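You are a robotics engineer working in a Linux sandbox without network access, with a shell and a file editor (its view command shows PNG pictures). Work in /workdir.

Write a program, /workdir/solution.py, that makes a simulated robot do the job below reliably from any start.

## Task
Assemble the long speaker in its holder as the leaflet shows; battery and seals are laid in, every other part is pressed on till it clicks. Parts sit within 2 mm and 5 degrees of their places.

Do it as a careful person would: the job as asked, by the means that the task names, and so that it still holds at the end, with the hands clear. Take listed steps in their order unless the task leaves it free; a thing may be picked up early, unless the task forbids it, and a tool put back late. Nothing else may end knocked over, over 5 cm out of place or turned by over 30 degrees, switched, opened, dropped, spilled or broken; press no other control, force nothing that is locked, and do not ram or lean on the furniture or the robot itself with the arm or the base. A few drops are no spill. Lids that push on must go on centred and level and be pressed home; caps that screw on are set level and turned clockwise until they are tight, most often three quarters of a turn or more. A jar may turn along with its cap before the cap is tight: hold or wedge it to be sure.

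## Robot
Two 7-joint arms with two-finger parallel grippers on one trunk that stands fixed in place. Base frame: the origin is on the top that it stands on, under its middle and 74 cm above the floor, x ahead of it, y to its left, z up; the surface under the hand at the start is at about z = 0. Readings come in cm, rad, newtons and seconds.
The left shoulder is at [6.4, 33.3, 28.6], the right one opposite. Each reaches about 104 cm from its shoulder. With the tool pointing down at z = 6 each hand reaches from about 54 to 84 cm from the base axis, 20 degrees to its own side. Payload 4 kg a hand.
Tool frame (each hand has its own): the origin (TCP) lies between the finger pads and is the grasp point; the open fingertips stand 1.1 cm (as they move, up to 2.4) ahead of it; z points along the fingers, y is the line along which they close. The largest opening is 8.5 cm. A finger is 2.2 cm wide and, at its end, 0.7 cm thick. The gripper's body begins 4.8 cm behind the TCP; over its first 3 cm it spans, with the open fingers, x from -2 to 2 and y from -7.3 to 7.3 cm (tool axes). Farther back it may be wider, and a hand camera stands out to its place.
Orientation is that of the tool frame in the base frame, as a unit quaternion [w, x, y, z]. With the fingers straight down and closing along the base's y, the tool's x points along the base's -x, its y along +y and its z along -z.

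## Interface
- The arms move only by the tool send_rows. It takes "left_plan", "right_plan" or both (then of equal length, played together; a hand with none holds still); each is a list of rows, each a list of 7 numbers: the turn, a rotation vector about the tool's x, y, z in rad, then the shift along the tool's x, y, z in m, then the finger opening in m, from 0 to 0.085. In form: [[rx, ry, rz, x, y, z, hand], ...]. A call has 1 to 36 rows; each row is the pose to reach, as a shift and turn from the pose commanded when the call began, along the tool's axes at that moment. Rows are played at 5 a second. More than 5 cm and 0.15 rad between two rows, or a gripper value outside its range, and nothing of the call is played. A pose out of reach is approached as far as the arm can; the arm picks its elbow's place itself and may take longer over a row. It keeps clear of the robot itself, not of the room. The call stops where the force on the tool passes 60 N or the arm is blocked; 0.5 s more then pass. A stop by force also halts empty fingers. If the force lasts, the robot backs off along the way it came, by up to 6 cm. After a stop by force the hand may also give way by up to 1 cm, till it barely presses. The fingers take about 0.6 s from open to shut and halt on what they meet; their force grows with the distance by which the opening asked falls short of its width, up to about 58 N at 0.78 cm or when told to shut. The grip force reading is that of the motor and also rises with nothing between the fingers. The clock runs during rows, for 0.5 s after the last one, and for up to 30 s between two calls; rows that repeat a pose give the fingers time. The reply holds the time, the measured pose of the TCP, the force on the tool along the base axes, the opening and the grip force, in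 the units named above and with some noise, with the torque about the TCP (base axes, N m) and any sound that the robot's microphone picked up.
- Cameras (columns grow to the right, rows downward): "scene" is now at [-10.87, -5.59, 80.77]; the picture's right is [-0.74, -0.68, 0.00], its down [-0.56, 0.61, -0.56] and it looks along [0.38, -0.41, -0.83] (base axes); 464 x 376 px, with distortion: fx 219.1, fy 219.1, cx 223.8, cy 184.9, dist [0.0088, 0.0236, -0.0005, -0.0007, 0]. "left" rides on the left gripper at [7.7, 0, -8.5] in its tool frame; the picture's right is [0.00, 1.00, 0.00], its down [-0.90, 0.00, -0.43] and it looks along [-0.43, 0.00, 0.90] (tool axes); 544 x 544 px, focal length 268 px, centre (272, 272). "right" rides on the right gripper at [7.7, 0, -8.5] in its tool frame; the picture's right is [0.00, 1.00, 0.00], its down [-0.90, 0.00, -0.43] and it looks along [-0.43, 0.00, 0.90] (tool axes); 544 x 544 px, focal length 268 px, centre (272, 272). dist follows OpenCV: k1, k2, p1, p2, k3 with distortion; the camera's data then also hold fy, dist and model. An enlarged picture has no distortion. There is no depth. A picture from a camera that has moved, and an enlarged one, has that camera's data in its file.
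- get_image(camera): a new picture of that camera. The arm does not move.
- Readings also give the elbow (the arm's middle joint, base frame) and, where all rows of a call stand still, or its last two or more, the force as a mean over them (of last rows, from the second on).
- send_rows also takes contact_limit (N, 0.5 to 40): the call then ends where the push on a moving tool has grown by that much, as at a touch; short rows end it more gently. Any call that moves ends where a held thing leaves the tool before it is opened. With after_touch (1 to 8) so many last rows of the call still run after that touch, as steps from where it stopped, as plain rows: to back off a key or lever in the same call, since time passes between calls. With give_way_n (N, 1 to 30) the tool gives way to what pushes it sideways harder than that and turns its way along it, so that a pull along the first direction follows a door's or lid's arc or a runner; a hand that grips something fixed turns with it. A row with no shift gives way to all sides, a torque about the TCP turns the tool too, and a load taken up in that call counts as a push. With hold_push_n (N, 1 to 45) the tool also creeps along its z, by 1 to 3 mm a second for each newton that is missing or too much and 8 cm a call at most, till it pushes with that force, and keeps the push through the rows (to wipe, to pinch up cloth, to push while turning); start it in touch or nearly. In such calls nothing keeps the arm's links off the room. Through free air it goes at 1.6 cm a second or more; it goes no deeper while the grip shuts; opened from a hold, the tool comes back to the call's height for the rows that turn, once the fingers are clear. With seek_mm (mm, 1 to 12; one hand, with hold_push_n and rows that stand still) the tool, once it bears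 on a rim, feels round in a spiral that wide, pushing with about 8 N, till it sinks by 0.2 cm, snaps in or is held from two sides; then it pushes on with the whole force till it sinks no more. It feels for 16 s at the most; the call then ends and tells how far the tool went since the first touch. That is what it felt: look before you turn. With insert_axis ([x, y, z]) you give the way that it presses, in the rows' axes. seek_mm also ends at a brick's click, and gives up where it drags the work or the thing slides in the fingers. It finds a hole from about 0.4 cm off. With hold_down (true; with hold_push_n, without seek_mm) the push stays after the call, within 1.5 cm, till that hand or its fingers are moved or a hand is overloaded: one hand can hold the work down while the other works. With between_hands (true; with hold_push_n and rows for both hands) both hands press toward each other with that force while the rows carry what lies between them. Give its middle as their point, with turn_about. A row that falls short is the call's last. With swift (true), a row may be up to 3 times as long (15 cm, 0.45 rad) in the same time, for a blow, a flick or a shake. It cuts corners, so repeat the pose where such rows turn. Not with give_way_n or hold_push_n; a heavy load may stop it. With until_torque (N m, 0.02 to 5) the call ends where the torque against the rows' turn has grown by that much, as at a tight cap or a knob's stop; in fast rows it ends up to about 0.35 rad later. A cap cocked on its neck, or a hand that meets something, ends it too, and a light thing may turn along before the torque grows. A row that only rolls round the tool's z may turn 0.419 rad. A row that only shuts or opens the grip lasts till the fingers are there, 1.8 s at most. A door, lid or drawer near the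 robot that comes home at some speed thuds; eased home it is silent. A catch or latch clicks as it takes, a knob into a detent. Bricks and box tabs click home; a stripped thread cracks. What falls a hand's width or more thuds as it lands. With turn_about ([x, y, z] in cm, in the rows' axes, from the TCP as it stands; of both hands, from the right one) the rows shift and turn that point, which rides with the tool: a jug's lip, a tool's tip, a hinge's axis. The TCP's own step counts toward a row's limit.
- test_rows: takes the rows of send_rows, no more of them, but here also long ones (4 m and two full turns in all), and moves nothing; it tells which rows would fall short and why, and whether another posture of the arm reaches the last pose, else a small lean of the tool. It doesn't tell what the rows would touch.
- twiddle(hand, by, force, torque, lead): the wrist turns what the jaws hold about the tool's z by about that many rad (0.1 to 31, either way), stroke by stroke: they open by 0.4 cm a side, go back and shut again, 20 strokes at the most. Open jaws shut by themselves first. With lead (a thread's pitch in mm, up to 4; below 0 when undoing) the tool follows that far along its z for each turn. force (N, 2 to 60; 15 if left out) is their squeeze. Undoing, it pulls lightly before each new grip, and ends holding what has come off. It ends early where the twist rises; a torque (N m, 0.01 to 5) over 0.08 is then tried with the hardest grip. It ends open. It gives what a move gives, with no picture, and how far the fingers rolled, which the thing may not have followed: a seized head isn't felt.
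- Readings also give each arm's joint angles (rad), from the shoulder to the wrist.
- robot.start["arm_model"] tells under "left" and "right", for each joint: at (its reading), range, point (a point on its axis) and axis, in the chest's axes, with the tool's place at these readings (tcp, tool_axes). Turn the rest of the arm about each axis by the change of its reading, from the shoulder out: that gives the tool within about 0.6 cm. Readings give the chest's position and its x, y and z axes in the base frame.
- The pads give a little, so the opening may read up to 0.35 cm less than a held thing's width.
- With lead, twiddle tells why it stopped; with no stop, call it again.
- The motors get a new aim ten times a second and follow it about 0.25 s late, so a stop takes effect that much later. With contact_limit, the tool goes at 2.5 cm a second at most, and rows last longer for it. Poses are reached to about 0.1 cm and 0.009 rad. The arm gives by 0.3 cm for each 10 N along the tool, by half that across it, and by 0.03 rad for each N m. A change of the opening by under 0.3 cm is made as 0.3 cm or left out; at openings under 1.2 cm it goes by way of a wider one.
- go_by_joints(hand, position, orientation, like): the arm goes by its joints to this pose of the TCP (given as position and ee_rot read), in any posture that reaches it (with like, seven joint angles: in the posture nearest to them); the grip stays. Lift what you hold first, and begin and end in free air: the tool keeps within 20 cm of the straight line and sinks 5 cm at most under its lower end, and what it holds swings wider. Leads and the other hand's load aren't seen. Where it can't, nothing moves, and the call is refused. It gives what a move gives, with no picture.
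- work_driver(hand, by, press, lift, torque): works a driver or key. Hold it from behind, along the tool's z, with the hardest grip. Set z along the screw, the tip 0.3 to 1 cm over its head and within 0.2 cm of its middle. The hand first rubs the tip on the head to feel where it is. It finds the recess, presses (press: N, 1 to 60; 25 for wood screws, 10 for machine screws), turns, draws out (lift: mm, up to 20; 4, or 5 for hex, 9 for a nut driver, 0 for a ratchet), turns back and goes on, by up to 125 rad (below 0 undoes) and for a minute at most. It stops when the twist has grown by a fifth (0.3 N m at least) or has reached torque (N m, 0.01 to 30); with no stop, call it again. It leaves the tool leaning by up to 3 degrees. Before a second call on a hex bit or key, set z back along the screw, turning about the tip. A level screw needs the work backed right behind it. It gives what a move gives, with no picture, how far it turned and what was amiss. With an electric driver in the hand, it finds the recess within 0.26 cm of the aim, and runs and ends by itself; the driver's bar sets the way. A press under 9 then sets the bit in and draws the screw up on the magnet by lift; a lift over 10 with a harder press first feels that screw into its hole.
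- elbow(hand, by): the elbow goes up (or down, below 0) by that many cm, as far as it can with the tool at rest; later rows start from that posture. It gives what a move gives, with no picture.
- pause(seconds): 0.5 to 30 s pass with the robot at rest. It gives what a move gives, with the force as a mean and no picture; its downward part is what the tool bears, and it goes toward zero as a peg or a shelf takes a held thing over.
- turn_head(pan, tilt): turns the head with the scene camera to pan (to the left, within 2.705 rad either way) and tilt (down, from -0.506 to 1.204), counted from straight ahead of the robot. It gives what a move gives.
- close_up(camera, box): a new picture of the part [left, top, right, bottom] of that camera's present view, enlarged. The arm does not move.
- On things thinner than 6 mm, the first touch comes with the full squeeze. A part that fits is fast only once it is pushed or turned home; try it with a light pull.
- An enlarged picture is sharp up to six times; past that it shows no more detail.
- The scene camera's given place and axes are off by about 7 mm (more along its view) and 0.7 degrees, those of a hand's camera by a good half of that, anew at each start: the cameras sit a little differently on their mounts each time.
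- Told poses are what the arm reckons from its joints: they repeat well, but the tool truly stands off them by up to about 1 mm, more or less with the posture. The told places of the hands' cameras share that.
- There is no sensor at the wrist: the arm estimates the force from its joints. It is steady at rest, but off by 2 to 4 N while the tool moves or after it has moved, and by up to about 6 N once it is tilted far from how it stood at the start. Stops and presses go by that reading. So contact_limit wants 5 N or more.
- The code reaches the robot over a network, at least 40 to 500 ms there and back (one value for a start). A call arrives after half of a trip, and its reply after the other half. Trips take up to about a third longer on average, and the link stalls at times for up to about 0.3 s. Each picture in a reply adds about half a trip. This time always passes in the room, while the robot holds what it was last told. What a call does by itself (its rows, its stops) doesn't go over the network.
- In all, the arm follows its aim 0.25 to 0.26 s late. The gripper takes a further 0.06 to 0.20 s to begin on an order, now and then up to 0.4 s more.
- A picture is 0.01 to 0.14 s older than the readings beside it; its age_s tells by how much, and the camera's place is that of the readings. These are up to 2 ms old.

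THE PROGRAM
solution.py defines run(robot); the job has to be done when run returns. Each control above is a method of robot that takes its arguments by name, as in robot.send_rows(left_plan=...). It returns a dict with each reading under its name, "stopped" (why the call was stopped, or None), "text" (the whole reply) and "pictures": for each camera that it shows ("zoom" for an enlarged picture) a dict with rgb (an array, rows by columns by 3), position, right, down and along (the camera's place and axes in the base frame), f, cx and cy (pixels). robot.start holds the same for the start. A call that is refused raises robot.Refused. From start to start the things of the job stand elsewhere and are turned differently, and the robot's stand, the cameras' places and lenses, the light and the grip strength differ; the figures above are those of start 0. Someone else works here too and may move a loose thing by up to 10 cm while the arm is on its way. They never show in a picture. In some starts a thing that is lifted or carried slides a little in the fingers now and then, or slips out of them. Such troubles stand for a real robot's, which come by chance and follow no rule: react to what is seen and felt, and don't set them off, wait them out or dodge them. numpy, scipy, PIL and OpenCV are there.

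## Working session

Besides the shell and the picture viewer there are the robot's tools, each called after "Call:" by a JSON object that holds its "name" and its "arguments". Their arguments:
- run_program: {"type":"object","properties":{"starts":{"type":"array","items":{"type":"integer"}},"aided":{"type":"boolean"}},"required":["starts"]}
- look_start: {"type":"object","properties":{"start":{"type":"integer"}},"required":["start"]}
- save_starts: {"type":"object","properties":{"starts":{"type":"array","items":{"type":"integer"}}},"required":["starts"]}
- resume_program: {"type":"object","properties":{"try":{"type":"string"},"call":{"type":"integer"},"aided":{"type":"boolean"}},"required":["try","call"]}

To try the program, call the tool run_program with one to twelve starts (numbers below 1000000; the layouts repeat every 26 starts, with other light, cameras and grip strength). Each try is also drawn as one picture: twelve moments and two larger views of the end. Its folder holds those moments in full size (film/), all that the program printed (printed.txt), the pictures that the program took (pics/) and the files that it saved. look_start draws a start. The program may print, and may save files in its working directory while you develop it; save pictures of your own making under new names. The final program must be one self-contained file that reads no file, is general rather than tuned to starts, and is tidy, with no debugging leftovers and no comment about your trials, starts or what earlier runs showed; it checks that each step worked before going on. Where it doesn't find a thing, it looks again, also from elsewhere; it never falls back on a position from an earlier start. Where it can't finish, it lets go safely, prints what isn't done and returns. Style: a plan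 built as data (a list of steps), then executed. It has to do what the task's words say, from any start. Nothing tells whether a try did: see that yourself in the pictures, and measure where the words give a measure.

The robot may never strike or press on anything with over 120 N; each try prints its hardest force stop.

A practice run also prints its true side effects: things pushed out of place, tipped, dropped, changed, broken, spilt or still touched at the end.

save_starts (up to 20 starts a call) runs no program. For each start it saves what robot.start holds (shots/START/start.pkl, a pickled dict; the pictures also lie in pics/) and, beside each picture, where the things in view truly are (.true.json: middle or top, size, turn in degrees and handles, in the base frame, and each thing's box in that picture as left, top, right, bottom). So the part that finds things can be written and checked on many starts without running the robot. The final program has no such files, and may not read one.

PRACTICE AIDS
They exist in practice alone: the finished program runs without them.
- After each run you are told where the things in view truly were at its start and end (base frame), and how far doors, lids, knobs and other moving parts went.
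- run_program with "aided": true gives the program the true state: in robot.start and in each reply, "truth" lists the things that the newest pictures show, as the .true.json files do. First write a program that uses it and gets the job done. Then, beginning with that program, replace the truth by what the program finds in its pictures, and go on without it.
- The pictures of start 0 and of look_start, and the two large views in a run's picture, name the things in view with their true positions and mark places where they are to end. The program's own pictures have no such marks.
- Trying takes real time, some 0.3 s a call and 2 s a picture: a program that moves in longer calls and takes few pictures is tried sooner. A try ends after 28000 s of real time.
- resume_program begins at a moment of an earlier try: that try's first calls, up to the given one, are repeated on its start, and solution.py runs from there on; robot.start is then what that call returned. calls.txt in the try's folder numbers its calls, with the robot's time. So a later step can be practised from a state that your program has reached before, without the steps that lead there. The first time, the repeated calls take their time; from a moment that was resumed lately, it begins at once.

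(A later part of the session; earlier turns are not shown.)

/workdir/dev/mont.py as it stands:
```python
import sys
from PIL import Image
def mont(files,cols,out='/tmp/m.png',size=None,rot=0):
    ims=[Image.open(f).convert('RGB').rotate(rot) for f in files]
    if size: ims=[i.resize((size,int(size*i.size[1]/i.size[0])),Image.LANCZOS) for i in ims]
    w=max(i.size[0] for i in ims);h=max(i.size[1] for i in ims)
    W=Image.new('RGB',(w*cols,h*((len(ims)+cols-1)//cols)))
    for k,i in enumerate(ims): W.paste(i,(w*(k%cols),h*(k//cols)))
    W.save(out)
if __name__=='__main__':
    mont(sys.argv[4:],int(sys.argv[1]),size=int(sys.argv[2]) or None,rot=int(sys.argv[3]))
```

```bash
cd /workdir && sed -n 1,370p src/h_job.py
```

```text
# ---------------------------------------------------------------- doing the job

ATTEMPTS = 16
HARD_STOPS = 4
LOOKS = 6
POOR_GRIP = 3.5


class Search:
    """Tells where the way into a seat most likely is, given the places where the part caught."""

    def __init__(self, free_along):
        self.spots = np.stack(np.meshgrid(*[np.linspace(-0.4, 0.4, 81)] * 2), axis=-1).reshape(-1, 2)
        self.odds = np.exp(-(self.spots ** 2).sum(1) / (2 * 0.1 ** 2))
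        self.window = np.array([np.inf if free_along else 0.055, 0.055])
        self.hops_left = 12 if free_along else 30

    def next_after(self, missed):
        self.hops_left -= 1
        if self.hops_left < 0:
            raise Trouble("it does not go in")
        self.odds *= 1 - 0.95 * np.exp(-(((self.spots - missed) / self.window) ** 4).sum(1))
        return self.spots[self.odds.argmax()]


def wiping_path(centre, radius):
    """Tool poses that sweep the corners of the shut fingertips round a circle, each no lower than at the centre."""
    corners = np.array([(1.1 * x, 0.72 * y, tip_ahead(0)) for x in BOTH for y in BOTH]) @ centre[:3, :3].T
    path = []
    for angle in np.linspace(0, 4 * np.pi, 33):
        places = np.outer(np.arange(0, 2, 0.02), turn("z", angle)[:, 0]) - corners.mean(0) * (1, 1, 0)
        radii = np.linalg.norm((places[:, None] + corners)[..., :2], axis=2)
        last = (radii.max(1) < min(1.4 + 0.15 * angle, radius)).sum()
        outer = radii[last] > min(1.5, radii[last].max() - 0.3)
        path.append(shifted(centre, places[last] + (corners[:, 2].min() - corners[outer, 2].min()) * UP))
    return path


@dataclass
class Way:
    """A part, the frame of it that a hold is to take, and the spot where it is laid down if not at its seat."""
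    cost: float
    part: Part
    frame: np.ndarray
    hold: Hold
    spot: np.ndarray = None


def unfinished(lean, before):
    """The cost of setting a part down at a lean, from which it falls either upright or into another lie."""
    if lean < 0.45:
        return 15 * lean ** 2
    return 10 + 3 * lean + 30 * max(lean - 1.5, 0) if lean < before - 0.5 else 35


class Job:
    def __init__(self, robot):
        self.scene = Scene()
        self.hands = {side: Hand(robot, side) for side in SHOULDER}
        self.hand = self.hands["left"]
        self.hold, self.picked_from, self.failed_holds, self.pressed_in_vain = None, None, [], False
        self.spots, self.unseen, self.tried = None, None, []
        self.shell, self.before = None, None

    # -- moving about

    def travel(self, hand, goal):
        """Takes the hand to the goal: an empty one high and by the joints, a full one along a low line if it can."""
        balls, things = gripper_balls(round(hand.width, 1)), self.scene.obstacles(hand.part)
        if hand.part:
            balls = np.vstack([balls, placed(hand.held, balls_of(hand.part.kind.shape))])
        floor = 26 if self.scene.shell is None else 2.5 if hand.part else 10
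        far = np.abs(joints_for(hand.side, goal) - hand.joints).max() > 0.35
        tipping = abs(goal[2, 2] - hand.pose[2, 2]) > 0.3
        swings, glides = [(self.swing, max(floor, 5) + more) for more in (0, 10, 20)], [(self.glide, floor)]
        moves = swings + glides if far and (tipping or not hand.part) else glides + swings
        if not any(move(hand, goal, balls, things, height) for move, height in moves):
            raise Trouble(f"there is no way for the {hand.side} hand")

    @staticmethod
    def glide(hand, goal, balls, things, floor):
        way = route(hand, goal, balls, things, min(floor, max(bottom(tool, balls) for tool in (hand.pose, goal))))
        stops = [way[0], *way, way[-1], goal] if way else []
        for first in range(0, len(stops), 12):
            hand.lift_elbow()
            try:
                hand.go(*stops[first:first + 12], stride=1.5 if hand.part else 3.0)
            except OutOfReach:
                return False
        return bool(way)

    @staticmethod
    def swing(hand, goal, balls, things, floor):
        start, way = swing_route(hand, goal, balls, things, floor)
        if way and (start[2, 3] > hand.pose[2, 3] or not hand.part and abs(hand.opening - hand.width) > 0.3):
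            hand.go(start)
        arrived = bool(way) and all(map(hand.swing_to, way))
        if arrived:
            hand.go(goal)
        return arrived

    def park(self, hand):
        """Folds the arm up, turned away from the other one as far as the room allows."""
        outward = np.sign(SHOULDER[hand.side][1])
        for swing in outward * np.arange(1.3, -0.3, -0.15):
            tool = pose(SHOULDER[hand.side] + turn("z", swing) @ (27, 0, 10), turn("z", swing + np.pi) @ DOWN)
            if room_for(hand.side, tool, gripper_balls(WIDE_OPEN), self.scene.things()) >= 3:
                return self.travel(hand, tool)

    def bring(self, side, opening, goal):
        """Brings the empty hand of that side to the goal, with the other one out of its way."""
        hand = self.hands[side]
        if self.hand is not hand:
            self.park(self.hands["left" if side == "right" else "right"])
            self.hand = hand
        if hand.mount_error is None:
            hand.calibrate()
        hand.opening = opening
        self.travel(hand, goal)
        return hand

    # -- finding things

    def find_workplace(self):
        """Finds the shell in its holder and the leaflet behind it, then the parts."""
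        scene = self.scene
        for side, tool in FIRST_OUTLOOKS:
            overview = self.bring(side, WIDE_OPEN, tool).look_round()
            view, spots = overview.among(scene.things()), lattice(range(6, 61, 3), range(-75, 46, 3))
            for seen in sightings(view, SHELL_IN_HOLDER, 2, spots[view.shows(spots)])[:2]:
                if self.confirm_workplace(view, seen.frame):
                    self.spots = scene.table_spots()
                    self.unseen = np.ones(len(self.spots))
                    return self.take_stock(overview)
        raise Trouble("the holder and the leaflet are not to be seen")

    def confirm_workplace(self, overview, frame):
        scene = self.scene
        view = self.hand.look_at(SHELL_IN_HOLDER, frame, 1, scene.things())
        holder = find([view], SHELL_IN_HOLDER, frame, (0.3, 0.3, 0.03, 0.002, 0.002, 0.02))
        ways_round = [on_table(holder.frame) @ flat_pose(0, 0, 0, yaw) for yaw in (0, np.pi)]
        bench = max(ways_round, key=lambda way: way[0, 1])
        foot = bench @ pose((0, 23, 0))
        leaflet = find([overview], LEAFLET, leaflet_frame(foot), (3, 1.5, 0.01, 0.002, 0.002, 0.05), foot, 0.3)
        if min(holder.match, leaflet.match) < 0.5:
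            return False
        view = view.among([(Shape(9.0, SHELL.blocks[0]), bench)])
        scene.shell = max(ways_round, key=lambda way: fit([view], FITTINGS, way, (0.1, 0.1, 0.03, 0, 0, 0.005)).match)
        scene.bench = bench
        scene.furniture += [(SURROUNDINGS, bench), (LEAFLET, leaflet.frame)]
        return True

    def survey(self, kinds, fallen=None):
        """Looks over the table from one place after another till no part of these kinds is missing."""
        for look in range(LOOKS):
            if (look or not fallen) and not any(map(self.scene.missing, kinds)):
                return
            things, balls = self.scene.things(), gripper_balls(WIDE_OPEN)
            free = [(side, tool) for side, tool in outlooks()
                    if reaches(side, tool) and room_for(side, tool, balls, things) >= 3]
            worth = [in_sight(tool, self.spots, things) @ self.unseen * (1 if side == self.hand.side else 0.7)
                     for side, tool in free]
            side, tool = free[np.argmax(worth)]
            self.take_stock(self.bring(side, WIDE_OPEN, tool).look_round(), fallen)

    def look_down(self, side, tool):
        view = self.bring(side, WIDE_OPEN, tool).look_at(HOLDER, self.scene.shell, 1)
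        self.scene.align(view)
        return view

    def note_holder(self):
        """Keeps a picture of the holder from straight above, so that a part that falls onto it will stand out."""
        scene, things = self.scene, self.scene.things()
        tools = [scene.shell @ pose(26 * UP, turn("z", yaw) @ DOWN @ turn("y", lean)) @ pose(-MOUNT[:3, 3])
                 for yaw in np.arange(0, 2 * np.pi, np.pi / 8) for lean in (0, -0.25, -0.5)]
        tools = [tool for tool in tools if in_sight(tool, carry(scene.shell, HOLDER.corners), []).all()]
        outlook = min(product(SHOULDER, tools), key=lambda pair: strain(*pair, WIDE_OPEN, things, 1.5) + np.abs(
            joints_for(*pair) - self.hands[pair[0]].joints).max() + 5 * (pair[0] != self.hand.side))
        self.before = outlook, self.look_down(*outlook)

    def search_holder(self, kind):
        """Looks for a part of that kind where the holder looks unlike it did before the step; tells whether one is there."""
        scene, shape, (outlook, before) = self.scene, kind.shape, self.before
        view = self.look_down(*outlook)
        changed, scale = changes(before, view), view.focal / (view.eye[2] - 3)
        on_holder = HOLDER.box.outside(carry(inverse(scene.shell), view.points_at(3))) < 1
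        density = cv2.GaussianBlur(changed * on_holder, (0, 0), 0.5 * shape.radius * scale)
        if density.max() < 0.12:
            return False
        places = [view.points_at(level + shape.middle[2]).reshape(-1, 3)[density.argmax()] for level in (1.5, 4.8)]
        close = self.hand.look_at(shape, pose(places[0]), shape.radius, scene.things())
        close.mask = sample(cv2.dilate(changed, np.ones((7, 7))), view.project(close.points_at(3)))
        found = max((identify(close, kind, place) for place in places), key=lambda found: merit(close, shape, found.frame))
        if found.match > 0.3:
            scene.loose.append(Part(kind, found.frame, close, on_holder=True))
        return found.match > 0.3

    def search_round(self, place, kind):
        """Looks for a part of that kind however it lies, first near the place."""
        scene = self.scene
        self.spots, self.tried = np.vstack([scene.table_spots(), scene.shell_spots()]), []
        self.unseen = 0.03 + np.exp(-(np.linalg.norm(self.spots[:, :2] - place[:2], axis=1) / 10) ** 2)
        self.survey([kind], kind)

    def take_stock(self, overview, fallen=None):
        """Forgets the parts that are gone from the view, and adds the missing ones that it shows."""
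        scene = self.scene
        scene.align(overview)
        for part in [part for part in scene.loose if part.view is None]:
            view = overview.among(scene.things(part))
            shown = view.shows(carry(part.frame, part.kind.shape.corners + 0.1 * UP))
            found = locate(view, part.kind, part.frame) if shown.mean() > 0.5 else Fit(part.frame, 0.0)
            if found.match > (0.6 if part.doubtful else 0.42):
                part.frame, part.doubtful = on_table(found.frame), False
            elif shown.all():
                scene.loose.remove(part)
        for kind in sorted(filter(scene.missing, KINDS), key=lambda kind: kind is fallen):
            (self.pick_out_fallen if kind is fallen else self.pick_out_upright)(overview.among(scene.things()), kind)
        self.unseen *= 1 - 0.9 * in_sight(self.hand.pose, self.spots, scene.things())

    def seen_upright(self, view, kind):
        """The likeliest sightings of a kind that stands on the table."""
        spots = self.spots[view.shows(self.spots + 0.5 * UP) & (self.spots[:, 2] == 0)]
        return [found for found in (sightings(view, kind.shape, kind.turns, spots)[:4] if len(spots) else [])
                if found.match > 0.3 and not self.scene.taken(kind, found.frame)]

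    def pick_out_upright(self, view, kind):
        """Takes an enlarged look at each of the likeliest sightings of a kind, and keeps the best ones as parts."""
        scene, looks, seen = self.scene, [], [found.frame for found in self.seen_upright(view, kind)]
        while seen and scene.missing(kind):
            frame, seen = seen[0], [other for other in seen if gap(other, seen[0]) > 1.5]
            looks.append(recognise(self.hand.look_at(kind.shape, frame, 1.5, scene.things()), kind, frame[:3, 3]))
            for found in sorted(looks, key=lambda found: -found.match):
                if found.match > (0.65 if seen else 0.42) and scene.missing(kind) and not scene.taken(kind, found.frame):
                    scene.loose.append(Part(kind, on_table(found.frame), doubtful=found.match < 0.6))

    def pick_out_fallen(self, view, kind):
        """Takes an enlarged look at the oddest places in the view, and keeps what looks most like the kind."""
        scene, looks = self.scene, []
        fixed, reach = [view.known[0], *scene.furniture], kind.shape.radius
        places = [(carry(found.frame, kind.shape.middle), (found.match / 0.6) ** 8) for found in self.seen_upright(view, kind)]
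        places += [(place, strength) for place, strength in odd_places(view) if clearance(as_balls([place]), fixed) > 0.8]
        places = [(place, strength * self.interest(place)) for place, strength in places]
        places = [place for place, interest in sorted(places, key=lambda pair: -pair[1]) if interest > 0]
        while places and len(looks) < 5 and all(found.match < 0.55 for found, _ in looks):
            place, places = places[0], [other for other in places if np.linalg.norm((other - places[0])[:2]) > reach]
            self.tried.append(place)
            close = self.hand.look_at(kind.shape, pose(place), min(1.5 * reach, reach + 2), scene.things())
            found = identify(close, kind, place, may_be_hidden=False)
            looks.append((replace(found, match=found.match * (not scene.taken(kind, found.frame))), close))
        for found, close in sorted(looks, key=lambda look: -look[0].match)[:1]:
            if found.match > 0.42:
                scene.loose.append(Part(kind, found.frame, close, doubtful=found.match < 0.55))

    def interest(self, place):
        """How likely a place is for what is sought: less so where it has been looked for, and on other parts."""
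        gaps = np.linalg.norm(self.spots[:, :2] - place[:2], axis=1)
        covered = clearance(as_balls([place]), [(part.kind.shape, part.frame) for part in self.scene.loose]) < 0.4
        doubts = covered + sum(np.linalg.norm((place - other)[:2]) < 2 for other in self.tried)
        return (gaps.min() < 3) * np.sqrt(self.unseen[gaps.argmin()]) * 0.4 ** doubts

    def sight_shell(self, step, shape, cover):
        """Finds the shell's frame from the shape's edges round the step's seat; tells whether they are to be seen."""
        scene = self.scene
        view = self.hand.look_at(SHELL, scene.shell, 0, [(step.kind.shape, cover)])
        found = find([view], shape, scene.shell, (0.2, 0.2, 0.05, 0.002, 0.002, 0.005), scene.shell @ pose(step.seat))
        if found.match > 0.4:
            self.shell = found.frame
            scene.move_shell(found.frame)
        return found.match > 0.4

    def sight_seat(self, step):
        """The frame of a part that lies at the step's seat, and how far it is aside and above; none where none does."""
        scene, shape = self.scene, step.kind.shape
        self.hand.set_opening(WIDE_OPEN)
        self.sight_shell(step, (assembly if shape.radius < 6 else in_holder)(scene.done), scene.shell @ pose(step.seat))
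        seat = self.shell @ pose(step.seat)
        view = self.hand.look_at(shape, seat, 0.8, [(assembly(scene.done), scene.shell)])
        found = find([view], shape, seat, (0.15, 0.15, 0.15, 0.05, 0.05, 0.03 * (step.kind.turns != ROUND)))
        if found.match < 0.45 or not (colours_fit(view, shape, found.frame) or view.evidence(shape, found.frame) > 0.55):
            return None, np.inf, np.inf
        errors = carry(inverse(seat) @ found.frame, shape.corners * (0.8, 0.8, 0)) - shape.corners * (0.8, 0.8, 0)
        return found.frame, np.linalg.norm(errors[:, :2], axis=1).max(), errors[:, 2].max()

    # -- choosing holds

    def bother(self, hold):
        """What a hold costs wherever it is used: more with the idle hand, and where the like has failed."""
        return hold.cost + 1.5 * (hold.side != self.hand.side) + 1.2 * sum(map(hold.resembles, self.failed_holds)) ** 2

    def ranked(self, kind, grips, strain_of):
        """The feasible holds with their costs, the cheapest first."""
        costs = {hold: self.bother(hold) + strain_of(hold)[0] for hold in holds_of(kind, grips)}
        return {hold: costs[hold] for hold in sorted(costs, key=costs.get) if costs[hold] < np.inf}

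    def ways_to_seat(self, step, part):
        """Ways to pick an upright part: for its seat at once, or to regrip it at a spot."""
        scene, kind = self.scene, part.kind
        picking = self.ranked(kind, kind.grips, lambda hold: scene.pick_strain(hold, part, twins(kind, part.frame)))
        seating = self.ranked(kind, kind.grips, lambda hold: scene.seat_strain(hold, step, part))
        frames = {hold: scene.pick_strain(hold, part, twins(kind, part.frame))[1] for hold in picking}
        ways = [Way(seating[hold] + picking[hold], part, frames[hold], hold) for hold in seating if hold in picking]
        pairs = [(picking[first] + 2 * seating[second] + REGRIP_COST, first, second)
                 for first in list(picking)[:3] for second in list(seating)[:2]]
        for cost, first, second in sorted(pairs, key=lambda pair: pair[0]):
            if all(cost < way.cost for way in ways) and (spot := scene.spot_for(part, first, second=second)) is not None:
                ways.append(Way(cost, part, frames[first], first, spot))
        return ways

    def ways_to_right(self, part):
        """A way to pick a part however it lies: to turn it towards upright, or to lay it where that can be done.

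        On the holder a sure grip matters more than a quick turn.
        """
        scene, kind, frame = self.scene, part.kind, part.frame
        haste = 0.15 if part.on_holder else 1.0
        plans = [(self.bother(hold) + haste * unfinished(lean_of(kind, turned), lean_of(kind, frame)), hold, turned)
                 for hold in grabs(kind, frame) for turned in (turned_up(kind, frame, hold), frame)]
        plans.sort(key=lambda plan: plan[0])
        handiest = next((hold for _, hold, _ in plans if straddles(kind, frame, hold)), None)
        for hopeful in (True, False):
            strains = ((scene.pick_strain(hold, part, [frame])[0], cost, hold, turned) for cost, hold, turned in plans
                       if (turned is not frame) == hopeful and straddles(kind, frame, hold))
            feasible = [(cost + strain + 8 * drop, hold, lie)
                        for strain, cost, hold, turned in islice((entry for entry in strains if entry[0] < np.inf), 25)
                        for lie, drop in [landing(kind, turned, hold)]]
            for cost, hold, lie in sorted(feasible, key=lambda entry: entry[0])[:4]:
                stuck = lean_of(kind, lie) > max(lean_of(kind, frame) - 0.5, 0.45)
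                if (spot := scene.spot_for(part, hold, lie, handiest if stuck else None)) is not None:
                    return [Way(cost + REGRIP_COST, part, frame, hold, spot)]
        return []

    def ways_to_clear(self, part):
        """Ways to take a neighbour away that lies close to the part."""
        scene, ways, balls = self.scene, [], placed(part.frame, balls_of(part.kind.shape))

        def close(other, frame):
            return frame is None or clearance(balls, [(other.kind.shape, frame)]) < 2

        for other in scene.loose:
            if other is not part and other.view is None and close(other, other.frame):
                frames = twins(other.kind, other.frame)
                picking = self.ranked(other.kind, other.kind.grips, lambda hold: scene.pick_strain(hold, other, frames))
                ways += [Way(CLEARING_COST + picking[hold], other, scene.pick_strain(hold, other, frames)[1], hold, spot)
                         for hold in list(picking)[:2] if not close(other, spot := scene.spot_for(other, hold))]
        return ways

    def choose(self, step):
        """The handiest way to get on with a part for the step, if there is one; a part that has fallen comes first."""
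        ways, parts = [], self.scene.parts(step.kind)
        for part in [part for part in parts if part.view] or parts:
            ways += tilt_of(part.frame) < UPRIGHT and self.ways_to_seat(step, part) or self.ways_to_right(part)
            ways += [] if part.doubtful else self.ways_to_clear(part)
        return min(ways, key=lambda way: way.cost, default=None)

    # -- handling parts

    def hover_over(self, part, side, opening, tool):
        """Brings the hand over a tool pose at the part, and makes sure where the holder is if that is near."""
        scene, hand = self.scene, self.bring(side, opening, shifted(tool, HOVER * UP))
        if HOLDER.box.outside(carry(inverse(scene.shell), part.middle)) < 2:
            scene.align(hand.look_at(HOLDER, scene.shell, 0))
        return hand

    def inspect(self, way):
        """Brings the hand over the part and looks at it; tells whether it lies as the hold needs it to."""
        scene, part, kind, self.hold = self.scene, way.part, way.part.kind, way.hold
        opening = np.clip(way.hold.grip.width + 2.5, 5.0 if part.view else 0.0, WIDE_OPEN)
```

```bash
cd /workdir && sed -n 371,720p src/h_job.py
```

```text
        hand = self.hover_over(part, way.hold.side, opening, way.frame @ way.hold.tool)
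        if part.on_holder:
            found = Fit(part.frame, 1.0)
        else:
            view = hand.look_at(kind.shape, way.frame, 1.0, scene.things(part))
            found = identify(view, kind, part.middle, (part.view, way.frame)) if part.view else locate(view, kind, way.frame)
        if found.match < (0.33 if part.view and not part.doubtful else 0.4):
            scene.decoys += [part.frame] if part.doubtful else []
            scene.loose.remove(part)
            raise Trouble("it is no longer where it was")
        part.frame = twin_like(kind, found.frame, way.frame) if part.view else on_table(found.frame)
        part.frame, part.doubtful = min(ways_up(kind, part.frame), key=lambda frame: tilt_of(frame) > np.pi - 0.5), False
        return (angle_between(part.frame, way.frame) < 0.2 and (way.spot is not None or tilt_of(part.frame) < UPRIGHT)
                and scene.pick_strain(way.hold, part, [part.frame], 0.08)[0] < np.inf)

    def take(self, part, hold):
        """Closes the fingers on the part that the hand is over."""
        hand, grip, tool = self.hand, hold.grip, part.frame @ hold.tool
        hand.opening = grip.opening
        depth = carry(part.frame, part.kind.shape.skin)[:, 2].max() - bottom(tool, gripper_balls(grip.opening))
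        hand.go(shifted(tool, (depth + 0.5) * UP), contact_limit=15)
        if hand.follow([tool, tool], 0.4, contact_limit=10) and hand.pose[2, 3] > tool[2, 3] + 0.2:
            raise Trouble("the fingers meet something")
        hand.set_opening(grip.width - grip.squeeze)
        while not grip.seats and hand.width < hand.opening + 0.12 and hand.opening > max(grip.width - 1.5, 0.2):
            hand.set_opening(hand.opening - 0.4)
        hand.part, hand.held, self.picked_from = part, inverse(hand.pose) @ part.frame, part.frame
        part.view, part.on_holder = None, False
        hand.feel_part()

    def sight_held(self, leeway):
        """Finds how the part really lies in the hand, and tells whether it has slid; a small one then has to be laid down."""
        hand, part, shape = self.hand, self.hand.part, self.hand.part.kind.shape
        view, pads = hand.look_at(shape, part.frame, 0.6), hand.pose @ pose((0, 0, tip_ahead(hand.width) - 0.3))
        steady = fit([view], shape, part.frame, leeway, pads)
        moved = find([view], shape, part.frame, (0.25, leeway[1] + 0.025, 0.25, 0.01, 0.08, 0.02), pads)
        slid = moved.match > steady.match + 0.1 and view.apart(shape, steady.frame, moved.frame) > 0.12
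        part.frame = moved.frame if slid else steady.frame
        hand.held = inverse(hand.pose) @ part.frame
        if (moved.match < 0.58 or shape.radius < 3 or self.hold.grip.slide) if slid else steady.match < 0.28:
            raise Trouble("it has slid in the fingers")
        if slid:
            self.hold = replace(self.hold, tool=inverse(hand.held))
        return slid

    def lift(self):
        """Lifts the part that was taken; one that brings the shell up with it is set down again."""
        hand, scene, part, start = self.hand, self.scene, self.hand.part, self.hand.pose
        hand.rise(1.4)
        if scene.over_shell(carry(self.picked_from, part.kind.shape.middle)):
            view = hand.look_at(part.kind.shape, part.frame, 2.5, [(part.kind.shape, part.frame)])
            resting, raised = (find([view], assembly(scene.done), frame, (0.08, 0.08, 0.08, 0.03, 0.03, 0.005), part.frame)
                               for frame in (scene.shell, hand.pose @ inverse(start) @ scene.shell))
            if raised.match > resting.match + 0.05:
                hand.follow([start], 0.3, contact_limit=8)
                self.let_go()
                self.pressed_in_vain = False
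                raise Trouble("it is fast in the shell")

    def lay_down(self, spot):
        """Puts the held part on the table; how it lies is not known unless it was set down upright."""
        hand, part = self.hand, self.hand.part
        goal = spot @ inverse(hand.held)
        self.travel(hand, shifted(goal, 2.5 * UP))
        if not hand.follow([shifted(goal, 0.9 * UP)], 0.6, contact_limit=10):
            hand.follow([shifted(goal, -0.5 * UP)], 0.15, contact_limit=6)
        part.lost = tilt_of(spot) > 3 * UPRIGHT or abs(hand.pose[2, 3] - goal[2, 3]) > 0.3
        hand.release(HOVER)
        part.frame = on_table(part.frame)

    def way_to_drag(self, part):
        """A shift after which the part is easier to take, and a hold on its top that can draw it there."""
        scene, chance = self.scene, np.random.default_rng(len(self.failed_holds))
        slides = sorted(scene.slides(part), key=lambda slide: slide[1] + 0.4 * np.linalg.norm(slide[0]) + chance.random())
        holds = sorted(holds_of(part.kind, tips(0, 0, -0.1, ALONG)), key=self.bother)
        for shift, _ in slides[:8]:
            things = [(shape, shifted(frame, -share * shift)) for shape, frame in scene.round_about(part) for share in (0, 0.5, 1)]
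            things.append((part.kind.shape, shifted(part.frame, -0.4 * UP)))
            for hold, summit in product(holds, summits(part.kind, part.frame)):
                frames = [flat_pose(*summit, yaw_of(scene.shell) + k * np.pi / 2) for k in range(4)]
                cost, frame = best_twin(hold, frames, 0, things, 0.03)
                if cost < np.inf:
                    return shift, replace(hold, tool=inverse(part.frame) @ frame @ hold.tool)
        raise Trouble("no hand can get at it where it lies")

    def drag(self, part):
        """Sets the fingertips on top of the part and draws it to where there is more room to take it."""
        self.hold, self.pressed_in_vain = None, False
        shift, hold = self.way_to_drag(part)
        hand = self.hover_over(part, hold.side, 0.0, part.frame @ hold.tool)
        tool = part.frame @ hold.tool
        hand.go(shifted(tool, 1.2 * UP), stride=1, contact_limit=10)
        hand.follow([shifted(tool, -1.2 * UP)], 0.15, contact_limit=6)
        pressing = shifted(hand.pose, -7 * give_of(hold.side, tool) @ UP)
        hand.play([pressing] * 2, loaded=True)
        hand.follow([shifted(pressing, shift + 0.3 * unit(shift))] * 2, 0.25, loaded=True, contact_limit=18)
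        hand.follow([shifted(hand.pose, HOVER * UP)], 0.5)

    def fetch(self, step):
        """Takes a part for the step, upright and in a hold that can seat it; a poor grip is not tried twice running."""
        for _ in range(10):
            if not self.scene.parts(step.kind):
                raise Trouble("it is not to be found")
            way = self.choose(step)
            if way is None or all(hold and hold.grip.cost > POOR_GRIP for hold in (way.hold, self.hold)):
                self.drag(way.part if way else self.scene.parts(step.kind)[-1])
                raise Trouble("it had to be drawn aside")
            if self.inspect(way):
                hand = self.hand
                self.take(way.part, way.hold)
                if way.spot is None:
                    self.sight_held((0.1, 0.025 + abs(hand.width - way.hold.grip.width), 0.025, 0.005, 0.005, 0.02))
                    self.lift()
                    return way.part
                self.lift()
                self.lay_down(way.spot)
                if way.part.lost:
                    self.scene.loose.remove(way.part)
                    self.search_round(way.spot[:3, 3], way.part.kind)
        raise Trouble("no hold suits it")

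    def peeking(self, tool):
        """The tool pose moved aside so far that a long part in the hand leaves the shell's rim in view."""
        hand, scene, shape = self.hand, self.scene, self.hand.part.kind.shape
        rim, balls = carry(scene.shell, SHELL.blocks[0].outline(0.5)[0] + 4.8 * UP), gripper_balls(round(hand.width, 1))
        places = [shifted(tool, scene.shell[:3, 0] * way) for way in (-3.5, 3.5) if shape.radius > 6]
        places = [there for there in places
                  if reaches(hand.side, there) and room_for(hand.side, there, balls, scene.things(hand.part)) > 0.5]
        return max([tool, *places], key=lambda there: in_sight(there, rim, [(shape, there @ hand.held)]).sum())

    def aim_at_seat(self, step):
        """Brings the held part over its seat; gives the tool pose that seats the part."""
        hand, scene, part = self.hand, self.scene, self.hand.part
        height = max(assembly(scene.done).high[2] - step.seat[2], 0) + 1.0
        for _ in range(3):
            cost, seat = scene.seat_strain(self.hold, step, part, hand.joints[6])
            if cost == np.inf:
                break
            seat = inverse(scene.shell) @ seat
            self.travel(hand, self.peeking(shifted(scene.shell @ seat, height * UP) @ inverse(hand.held)))
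            if not self.sight_held((0.05, 0.03, 0.03, 0.01, 0.03, 0.02)):
                if not self.sight_shell(step, assembly(scene.done), part.frame):
                    raise Trouble("the shell is not to be seen")
                return self.shell @ seat @ inverse(hand.held)
        raise Trouble("it cannot be seated as it is held")

    def hemmed_in(self):
        """Whether the held part has no room to move across the shell."""
        hand, across, ends = self.hand, self.scene.shell[:3, 1], []
        start = shifted(hand.pose, 0.06 * UP)
        for side in (*BOTH, 0):
            hand.play([shifted(start, 0.18 * side * across)] * 3, loaded=True)
            ends.append((hand.pose[:3, 3] + GIVE * hand.force) @ across)
        return ends[0] - ends[1] < 0.18

    def lower(self, step, goal):
        """Lowers the held part to its seat, feeling for the way in where it catches."""
        hand, axes = self.hand, self.scene.shell[:3, :2]
        search, hop = Search(step.free_along), np.zeros(3)
        hand.go(at_height(goal, hand.pose[2, 3]), stride=1)
        hand.follow([shifted(goal, 2.2 * UP)], 0.8, contact_limit=8)
        rest = hand.force
        while True:
            hand.follow([shifted(goal, hop - 0.25 * UP)], 0.15, contact_limit=6)
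            caught = hand.pose[2, 3] - goal[2, 3]
            if caught < step.entry or caught < step.entry + 0.18 and self.hemmed_in():
                return
            while hand.pose[2, 3] - goal[2, 3] > max(caught - 0.15, step.entry - 0.08):
                missed = (hand.pose[:3, 3] - goal[:3, 3]) * (1, 1, 0)
                hand.aim = shifted(hand.aim, 0.6 * (missed - hop - GIVE * (hand.force - rest) * (1, 1, 0)))
                hop = axes @ search.next_after(missed @ axes)
                over, aside = (shifted(goal, place + (caught + 0.15) * UP) for place in (missed, hop))
                hand.play([over, over, aside, aside, *[shifted(aside, -0.45 * UP)] * 2], loaded=True)

    def let_go(self):
        """Frees the fingers; where the shell leaves them no room to open, they slide off the part's end."""
        hand, grip = self.hand, self.hold.grip
        hand.part = None
        for slide in (grip.slide, 0.8, 0.8):
            hand.set_opening(grip.width + grip.slack + 0.1 * (grip.slide > 0))
            if grip.slide:
                hand.follow([shifted(hand.pose, self.scene.shell[:3, 0] * slide)] * 2, 0.25)
                hand.set_opening(grip.width - 0.6)
            if hand.width < hand.opening + 0.3:
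                break
        hand.follow([shifted(hand.pose, 4 * UP)], 0.5)

    def put_in(self, step):
        """Takes a part to the step's seat and leaves it there."""
        part = self.fetch(step)
        goal = self.aim_at_seat(step)
        self.lower(step, goal)
        if step.clicks and not self.hold.grip.drop:
            self.hand.press(13, self.hand.pose[2, 3] - goal[2, 3] + 0.15)
        self.let_go()
        self.pressed_in_vain = False
        return part

    def wipe(self, step, tool):
        """Sweeps the shut fingertips round just over the collar, so that a ring that has caught on it drops."""
        hand, opening = self.hand, self.hand.opening
        path = wiping_path(pose((*carry(self.shell, step.seat)[:2], tool[2, 3] + 0.24), tool[:3, :3]), step.collar + 0.17)
        hand.opening = 0.0
        hand.go(shifted(path[0], UP), stride=0.8)
        hand.follow([*path, path[0], shifted(path[0], UP)], 0.3)
        hand.opening = opening

    def hover_to_press(self, step, part):
        """Brings a hand over the step's seat; gives the tool pose in which its fingertips are on the seated part."""
        scene = self.scene
        seats, things = twins(step.kind, scene.shell @ pose(step.seat)), scene.things(part)

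        def strain_of(hold):
            cost, seat = best_twin(hold, seats, hold.grip.width, things, 0.02)
            return cost + 80 * step.clicks * give_of(hold.side, seat @ hold.tool)[2, 2], seat

        hold = next(iter(self.ranked(step.kind, step.kind.presses, strain_of)), None)
        if hold is None:
            raise Trouble("no hand can press it")
        tool = self.shell @ inverse(scene.shell) @ strain_of(hold)[1] @ hold.tool
        self.bring(hold.side, hold.grip.width, shifted(tool, HOVER * UP))
        return tool

    def press_home(self, step, part):
        """Presses the part with the fingertips: firmly where it has to click and is felt in its seat, else lightly."""
        tool, hand = self.hover_to_press(step, part), self.hand
        if step.collar:
            self.wipe(step, tool)
        hand.go(shifted(tool, 1.2 * UP), stride=1, contact_limit=10)
        hand.follow([shifted(tool, -0.3 * UP)], 0.15, contact_limit=6)
        felt = -0.1 < hand.pose[2, 3] - tool[2, 3] < 0.5
        hand.press(52 if step.clicks and felt else 12, 0.8)
        hand.follow([shifted(hand.pose, UP)], 0.5)
        hand.rise(HOVER - 1)

    def sits(self, step, part, snugly):
        """Makes sure by sight that a part that is only laid in lies in its seat, snugly or at least well enough."""
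        frame, aside, above = self.sight_seat(step)
        if frame is None:
            part.lost = True
            raise Trouble("it is not at its seat")
        part.frame = frame
        return aside < 0.2 and above < (0.45 if not step.collar else 0.22 if snugly else 0.4)

    def clicks(self):
        return sum(hand.clicks for hand in self.hands.values())

    def hard_stops(self):
        return sum(hand.hard_stops for hand in self.hands.values())

    def install(self, step, part, clicks):
        """Puts a part in, unless one already lies at the seat, and presses till it is home."""
        part = part or self.put_in(step)
        for tries_left in (2, 1, 0):
            if not step.clicks or self.clicks() == clicks:
                self.press_home(step, part)
            if self.clicks() > clicks if step.clicks else self.sits(step, part, snugly=tries_left > 0):
                self.scene.loose.remove(part)
                self.scene.done += (step,)
                return
        self.pressed_in_vain = True
        raise Trouble("it does not click" if step.clicks else "it lies askew")

    def free_hand(self):
        """Backs the hand off, and lays down what it holds: at a free spot, or else where it came from."""
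        hand = self.hand
        if not hand.part:
            hand.set_opening(max(hand.opening, hand.width + 0.3))
        hand.follow([shifted(hand.pose, np.clip(15 - hand.pose[2, 3], 0, HOVER) * UP)], 0.5, contact_limit=20)
        if hand.part:
            hold = replace(self.hold, tool=inverse(hand.held))
            spot = self.scene.spot_for(hand.part, hold, landing(hand.part.kind, hand.part.frame, hold)[0])
            self.lay_down(self.picked_from if spot is None else spot)

    def withdraw(self):
        """Empties the hand, right below itself if it can go nowhere else, and folds the arm up."""
        try:
            self.free_hand()
        except Trouble:
            if self.hand.part:
                self.hand.follow([at_height(self.hand.pose, 0)], 0.5, contact_limit=8)
                self.hand.release(HOVER)
        self.park(self.hand)

    def left_in_seat(self, step):
        """The part that lies at the step's seat and only has to be pressed, if there is one."""
        self.shell = self.scene.shell
        for part in self.scene.parts(step.kind):
            if not self.pressed_in_vain and gap(pose(part.middle), self.shell @ pose(step.seat)) < 0.8:
                self.hover_to_press(step, part)
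                frame, aside, above = self.sight_seat(step)
                if aside < 0.3 and above < step.entry + 0.3:
                    part.frame, part.lost = frame, False
                    return part
        return None

    def recover(self, step, clicks):
        """Empties the hand and looks again round the place of the trouble; gives a part that has got into its seat."""
        scene, place = self.scene, self.hand.pose[:3, 3]
        self.failed_holds.append(self.hold)
        if step.clicks and self.clicks() > clicks:
            self.hand.part = None
            self.free_hand()
            return min(scene.parts(step.kind), key=lambda part: gap(part.frame, scene.shell @ pose(step.seat)))
        self.free_hand()
        if part := self.left_in_seat(step):
            return part
        in_doubt = step.kind.domed or len(self.failed_holds) % 3 == 0
        for part in scene.parts(step.kind):
            part.lost |= in_doubt or part.view is not None or scene.over_shell(part.middle)
        scene.loose = [part for part in scene.loose if not part.lost]
        if not (scene.missing(step.kind) and self.before and self.search_holder(step.kind)):
            self.search_round(place, step.kind)
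        return self.left_in_seat(step)

    def perform(self, step):
        """Tries the step till it is done; gives up after many attempts, or where the arm keeps running into something."""
        self.failed_holds, self.pressed_in_vain = [], False
        clicks, hard_stops = self.clicks(), self.hard_stops()
        for attempt in takewhile(lambda _: self.hard_stops() < hard_stops + HARD_STOPS, range(ATTEMPTS)):
            try:
                if not attempt:
                    self.note_holder()
                return self.install(step, self.recover(step, clicks) if attempt else None, clicks)
            except Exception as trouble:
                print(f"{step.name}: {trouble}")
        raise Trouble(f"the {step.name} could not be put in")


def run(robot):
    job = Job(robot)
    try:
        job.find_workplace()
        job.survey(KINDS)
        for step in PLAN:
            job.perform(step)
    except Exception as trouble:
        print(f"Stopped: {trouble}")
    try:
        job.withdraw()
    except Exception as trouble:
        print(f"While drawing back: {trouble}")
    undone = [step.name for step in job.scene.todo]
    print(f"Not done: {', '.join(undone)}." if undone else "The speaker is assembled.")
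```

```bash
cd /workdir && ls runs/004_start15/ runs/005_start15/ | head -60; ls runs/074_start130 | head -50; cat dev/raw.py
```

```text
runs/004_start15/:
calls.txt
film
film.png
leaf.pkl
leaf.png
leafz.pkl
leafz.png
pics
printed.txt
shell.pkl
shell.png
solution.py

runs/005_start15/:
L00.pkl
L00.png
L01.pkl
L01.png
L02.pkl
L02.png
L03.pkl
L03.png
L04.pkl
L04.png
L05.pkl
L05.png
L06.pkl
L06.png
L07.pkl
L07.png
L08.pkl
L08.png
L09.pkl
L09.png
L10.pkl
L10.png
L11.pkl
L11.png
L12.pkl
L12.png
L13.pkl
L13.png
L14.pkl
L14.png
S0.pkl
S0.png
S1.pkl
S1.png
S2.pkl
S2.png
calls.txt
film
film.png
leaf.pkl
leaf.png
pics
printed.txt
shell.pkl
shell.png
001_calibrate_fingers.jpg
001_calibrate_fingers.pkl
002_calibrate_fingers.jpg
002_calibrate_fingers.pkl
003_round.jpg
003_round.pkl
004_confirm_workplace_holder.jpg
004_confirm_workplace_holder.pkl
005_confirm_workplace_leaflet.jpg
005_confirm_workplace_leaflet.pkl
006_align_shell.jpg
006_align_shell.pkl
007_recognise_grille.jpg
007_recognise_grille.pkl
008_recognise_baffle.jpg
008_recognise_baffle.pkl
009_recognise_board.jpg
009_recognise_board.pkl
010_recognise_battery.jpg
010_recognise_battery.pkl
011_recognise_seal.jpg
011_recognise_seal.pkl
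012_recognise_driver.jpg
012_recognise_driver.pkl
013_recognise_driver.jpg
013_recognise_driver.pkl
014_recognise_bass_disc.jpg
014_recognise_bass_disc.pkl
015_recognise_module.jpg
015_recognise_module.pkl
016_recognise_button.jpg
016_recognise_button.pkl
017_recognise_knob.jpg
017_recognise_knob.pkl
018_recognise_clip.jpg
018_recognise_clip.pkl
019_round.jpg
019_round.pkl
020_align_shell.jpg
020_align_shell.pkl
021_recognise_seal.jpg
021_recognise_seal.pkl
022_align_shell.jpg
022_align_shell.pkl
023_inspect_battery.jpg
023_inspect_battery.pkl
024_sight_held_battery.jpg
024_sight_held_battery.pkl
025_sight_held_battery.jpg
025_sight_held_battery.pkl
# raw.py cols size files.pkl... : kept pictures without overlay -> /tmp/m.png
import sys,pickle,cv2,os,numpy as np,glob
from PIL import Image
fs=[]
for k,f in enumerate(sys.argv[3:]):
    f=glob.glob('/workdir/runs/'+f+'*.pkl')[0] if not f.endswith('.pkl') else f
    rgb=cv2.imdecode(pickle.load(open(f,'rb'))['png'],1); Image.fromarray((255*(rgb/255.)**.6).astype(np.uint8)).save(f'/tmp/r{k}.png'); fs.append(f'/tmp/r{k}.png')
os.system(f'python /workdir/dev/mont.py {sys.argv[1]} {sys.argv[2]} 0 '+' '.join(fs))
```

```bash
cd /workdir && python dev/raw.py 2 500 074_start130/023 074_start131/021 074_start130/028 074_start131/026
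```

```text
(no output)
```

View /tmp/m.png

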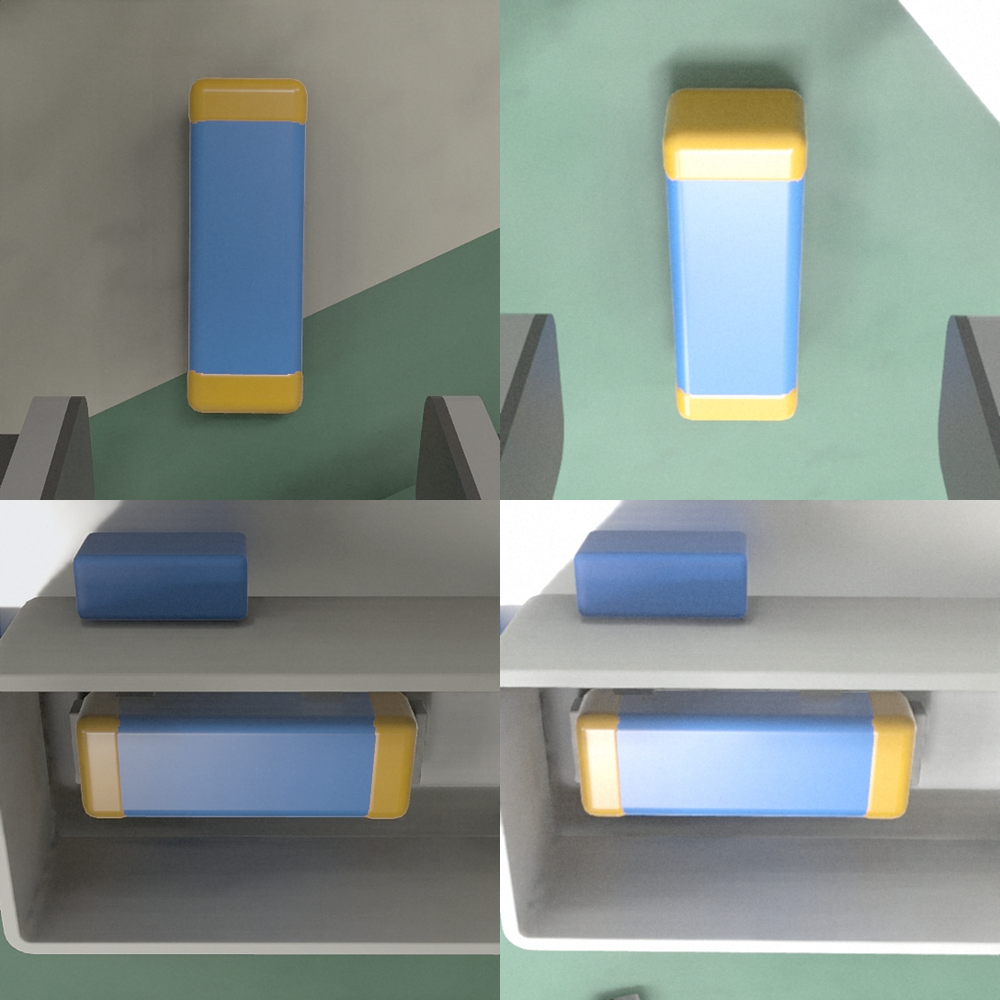

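View /workdir/runs/004_start15/leafz.png

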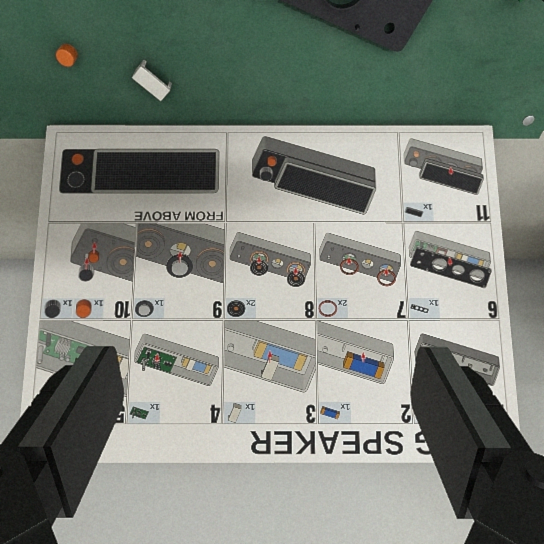

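```bash
cd /workdir; awk 'length>120 {print FILENAME":"FNR": "length}' src/*.py | wc -l; cat dev/sub.py; cat dev/replay.py; cat dev/rec.py; wc -l dev/dbg.py; python -m pyflakes --version; python -m pycodestyle --version; python -m black --version
```

```text
57
def sub(f,a,b):
    f='/workdir/'+f; s=open(f).read(); assert s.count(a)==1,(f,s.count(a),a); open(f,'w').write(s.replace(a,b))
def between(f,a,b,new):
    """replace from a (incl.) up to b (excl.)"""
    f='/workdir/'+f; s=open(f).read(); assert s.count(a)==1,(f,s.count(a),a); i=s.index(a); j=s.index(b,i+1) if b else len(s); open(f,'w').write(s[:i]+new+s[j:])
# replay.py RUN...: runs src against recorded replies and checks that it makes the same calls
import sys,pickle,glob,time,types,numpy as np,cv2
def load():
    m=types.ModuleType('sol'); sys.modules['sol']=m
    exec(compile(''.join(open(f).read() for f in sorted(glob.glob('/workdir/src/*.py'))),'solution','exec'),m.__dict__); return m
class Differs(BaseException): pass
class Robot:
    class Refused(Exception): pass
    def __init__(s,run): s.f=open(run+'/calls.pkl','rb'); s.start=pickle.load(s.f)[2]; s.n=0; s.worst=0
    def __getattr__(s,k):
        def g(**kw):
            s.n+=1
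            try: name,args,r=pickle.load(s.f)
            except EOFError: raise Differs('more calls')
            if name!=k or set(args)!=set(kw): raise Differs(f'{k} {list(kw)} for {name} {list(args)}')
            for a in kw:
                if isinstance(kw[a],str): d=float(kw[a]!=args[a])
                else: d=np.abs(np.array(kw[a],float)-np.array(args[a],float)).max() if np.shape(kw[a])==np.shape(args[a]) else 9
                s.worst=max(s.worst,d)
                if d>(.05 if a=='box' else 2e-4 if 'plan' in a else 5e-3): raise Differs(f'{k} {a} by {d}')
            if isinstance(r,str): raise s.Refused(r)
            for p in r['pictures'].values(): p['rgb']=cv2.imdecode(p['rgb'],1)
            return r
        return g
for run in sys.argv[1:]:
    t=time.time(); r=Robot(run)
    try: load().run(r); res='SAME' if not r.f.read(1) else 'FEWER CALLS'
    except Differs as e: res=f'DIFFERS at {r.n}: {e}'
    print(run,res,'calls',r.n,'worst %.1e'%r.worst,'%.0f s'%(time.time()-t),flush=True)

# practice only: records every call with its reply, for dev/replay.py
class Recorded:
    def __init__(s,r):
        s.r=r; s.start=r.start; s.Refused=r.Refused; s.f=open('calls.pkl','wb'); s.put(('start',None,s.slim(r.start)))
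    def put(s,x): pickle.dump(x,s.f); s.f.flush()
    def slim(s,r):
        r={k:v for k,v in r.items() if k not in('text','arm_model')}
        r['pictures']={k:{**p,'rgb':cv2.imencode('.png',p['rgb'])[1]} for k,p in (r.get('pictures') or {}).items() if k=='zoom'}
        return r
    def __getattr__(s,k):
        f=getattr(s.r,k)
        def g(**kw):
            try: r=f(**kw)
            except s.Refused as e: s.put((k,kw,str(e))); raise
            s.put((k,kw,s.slim(r))); return r
        return g
_run2=run
def run(robot): _run2(Recorded(robot))
180 dev/dbg.py
python3.13: No module named pyflakes
python3.13: No module named pycodestyle
python3.13: No module named black
```

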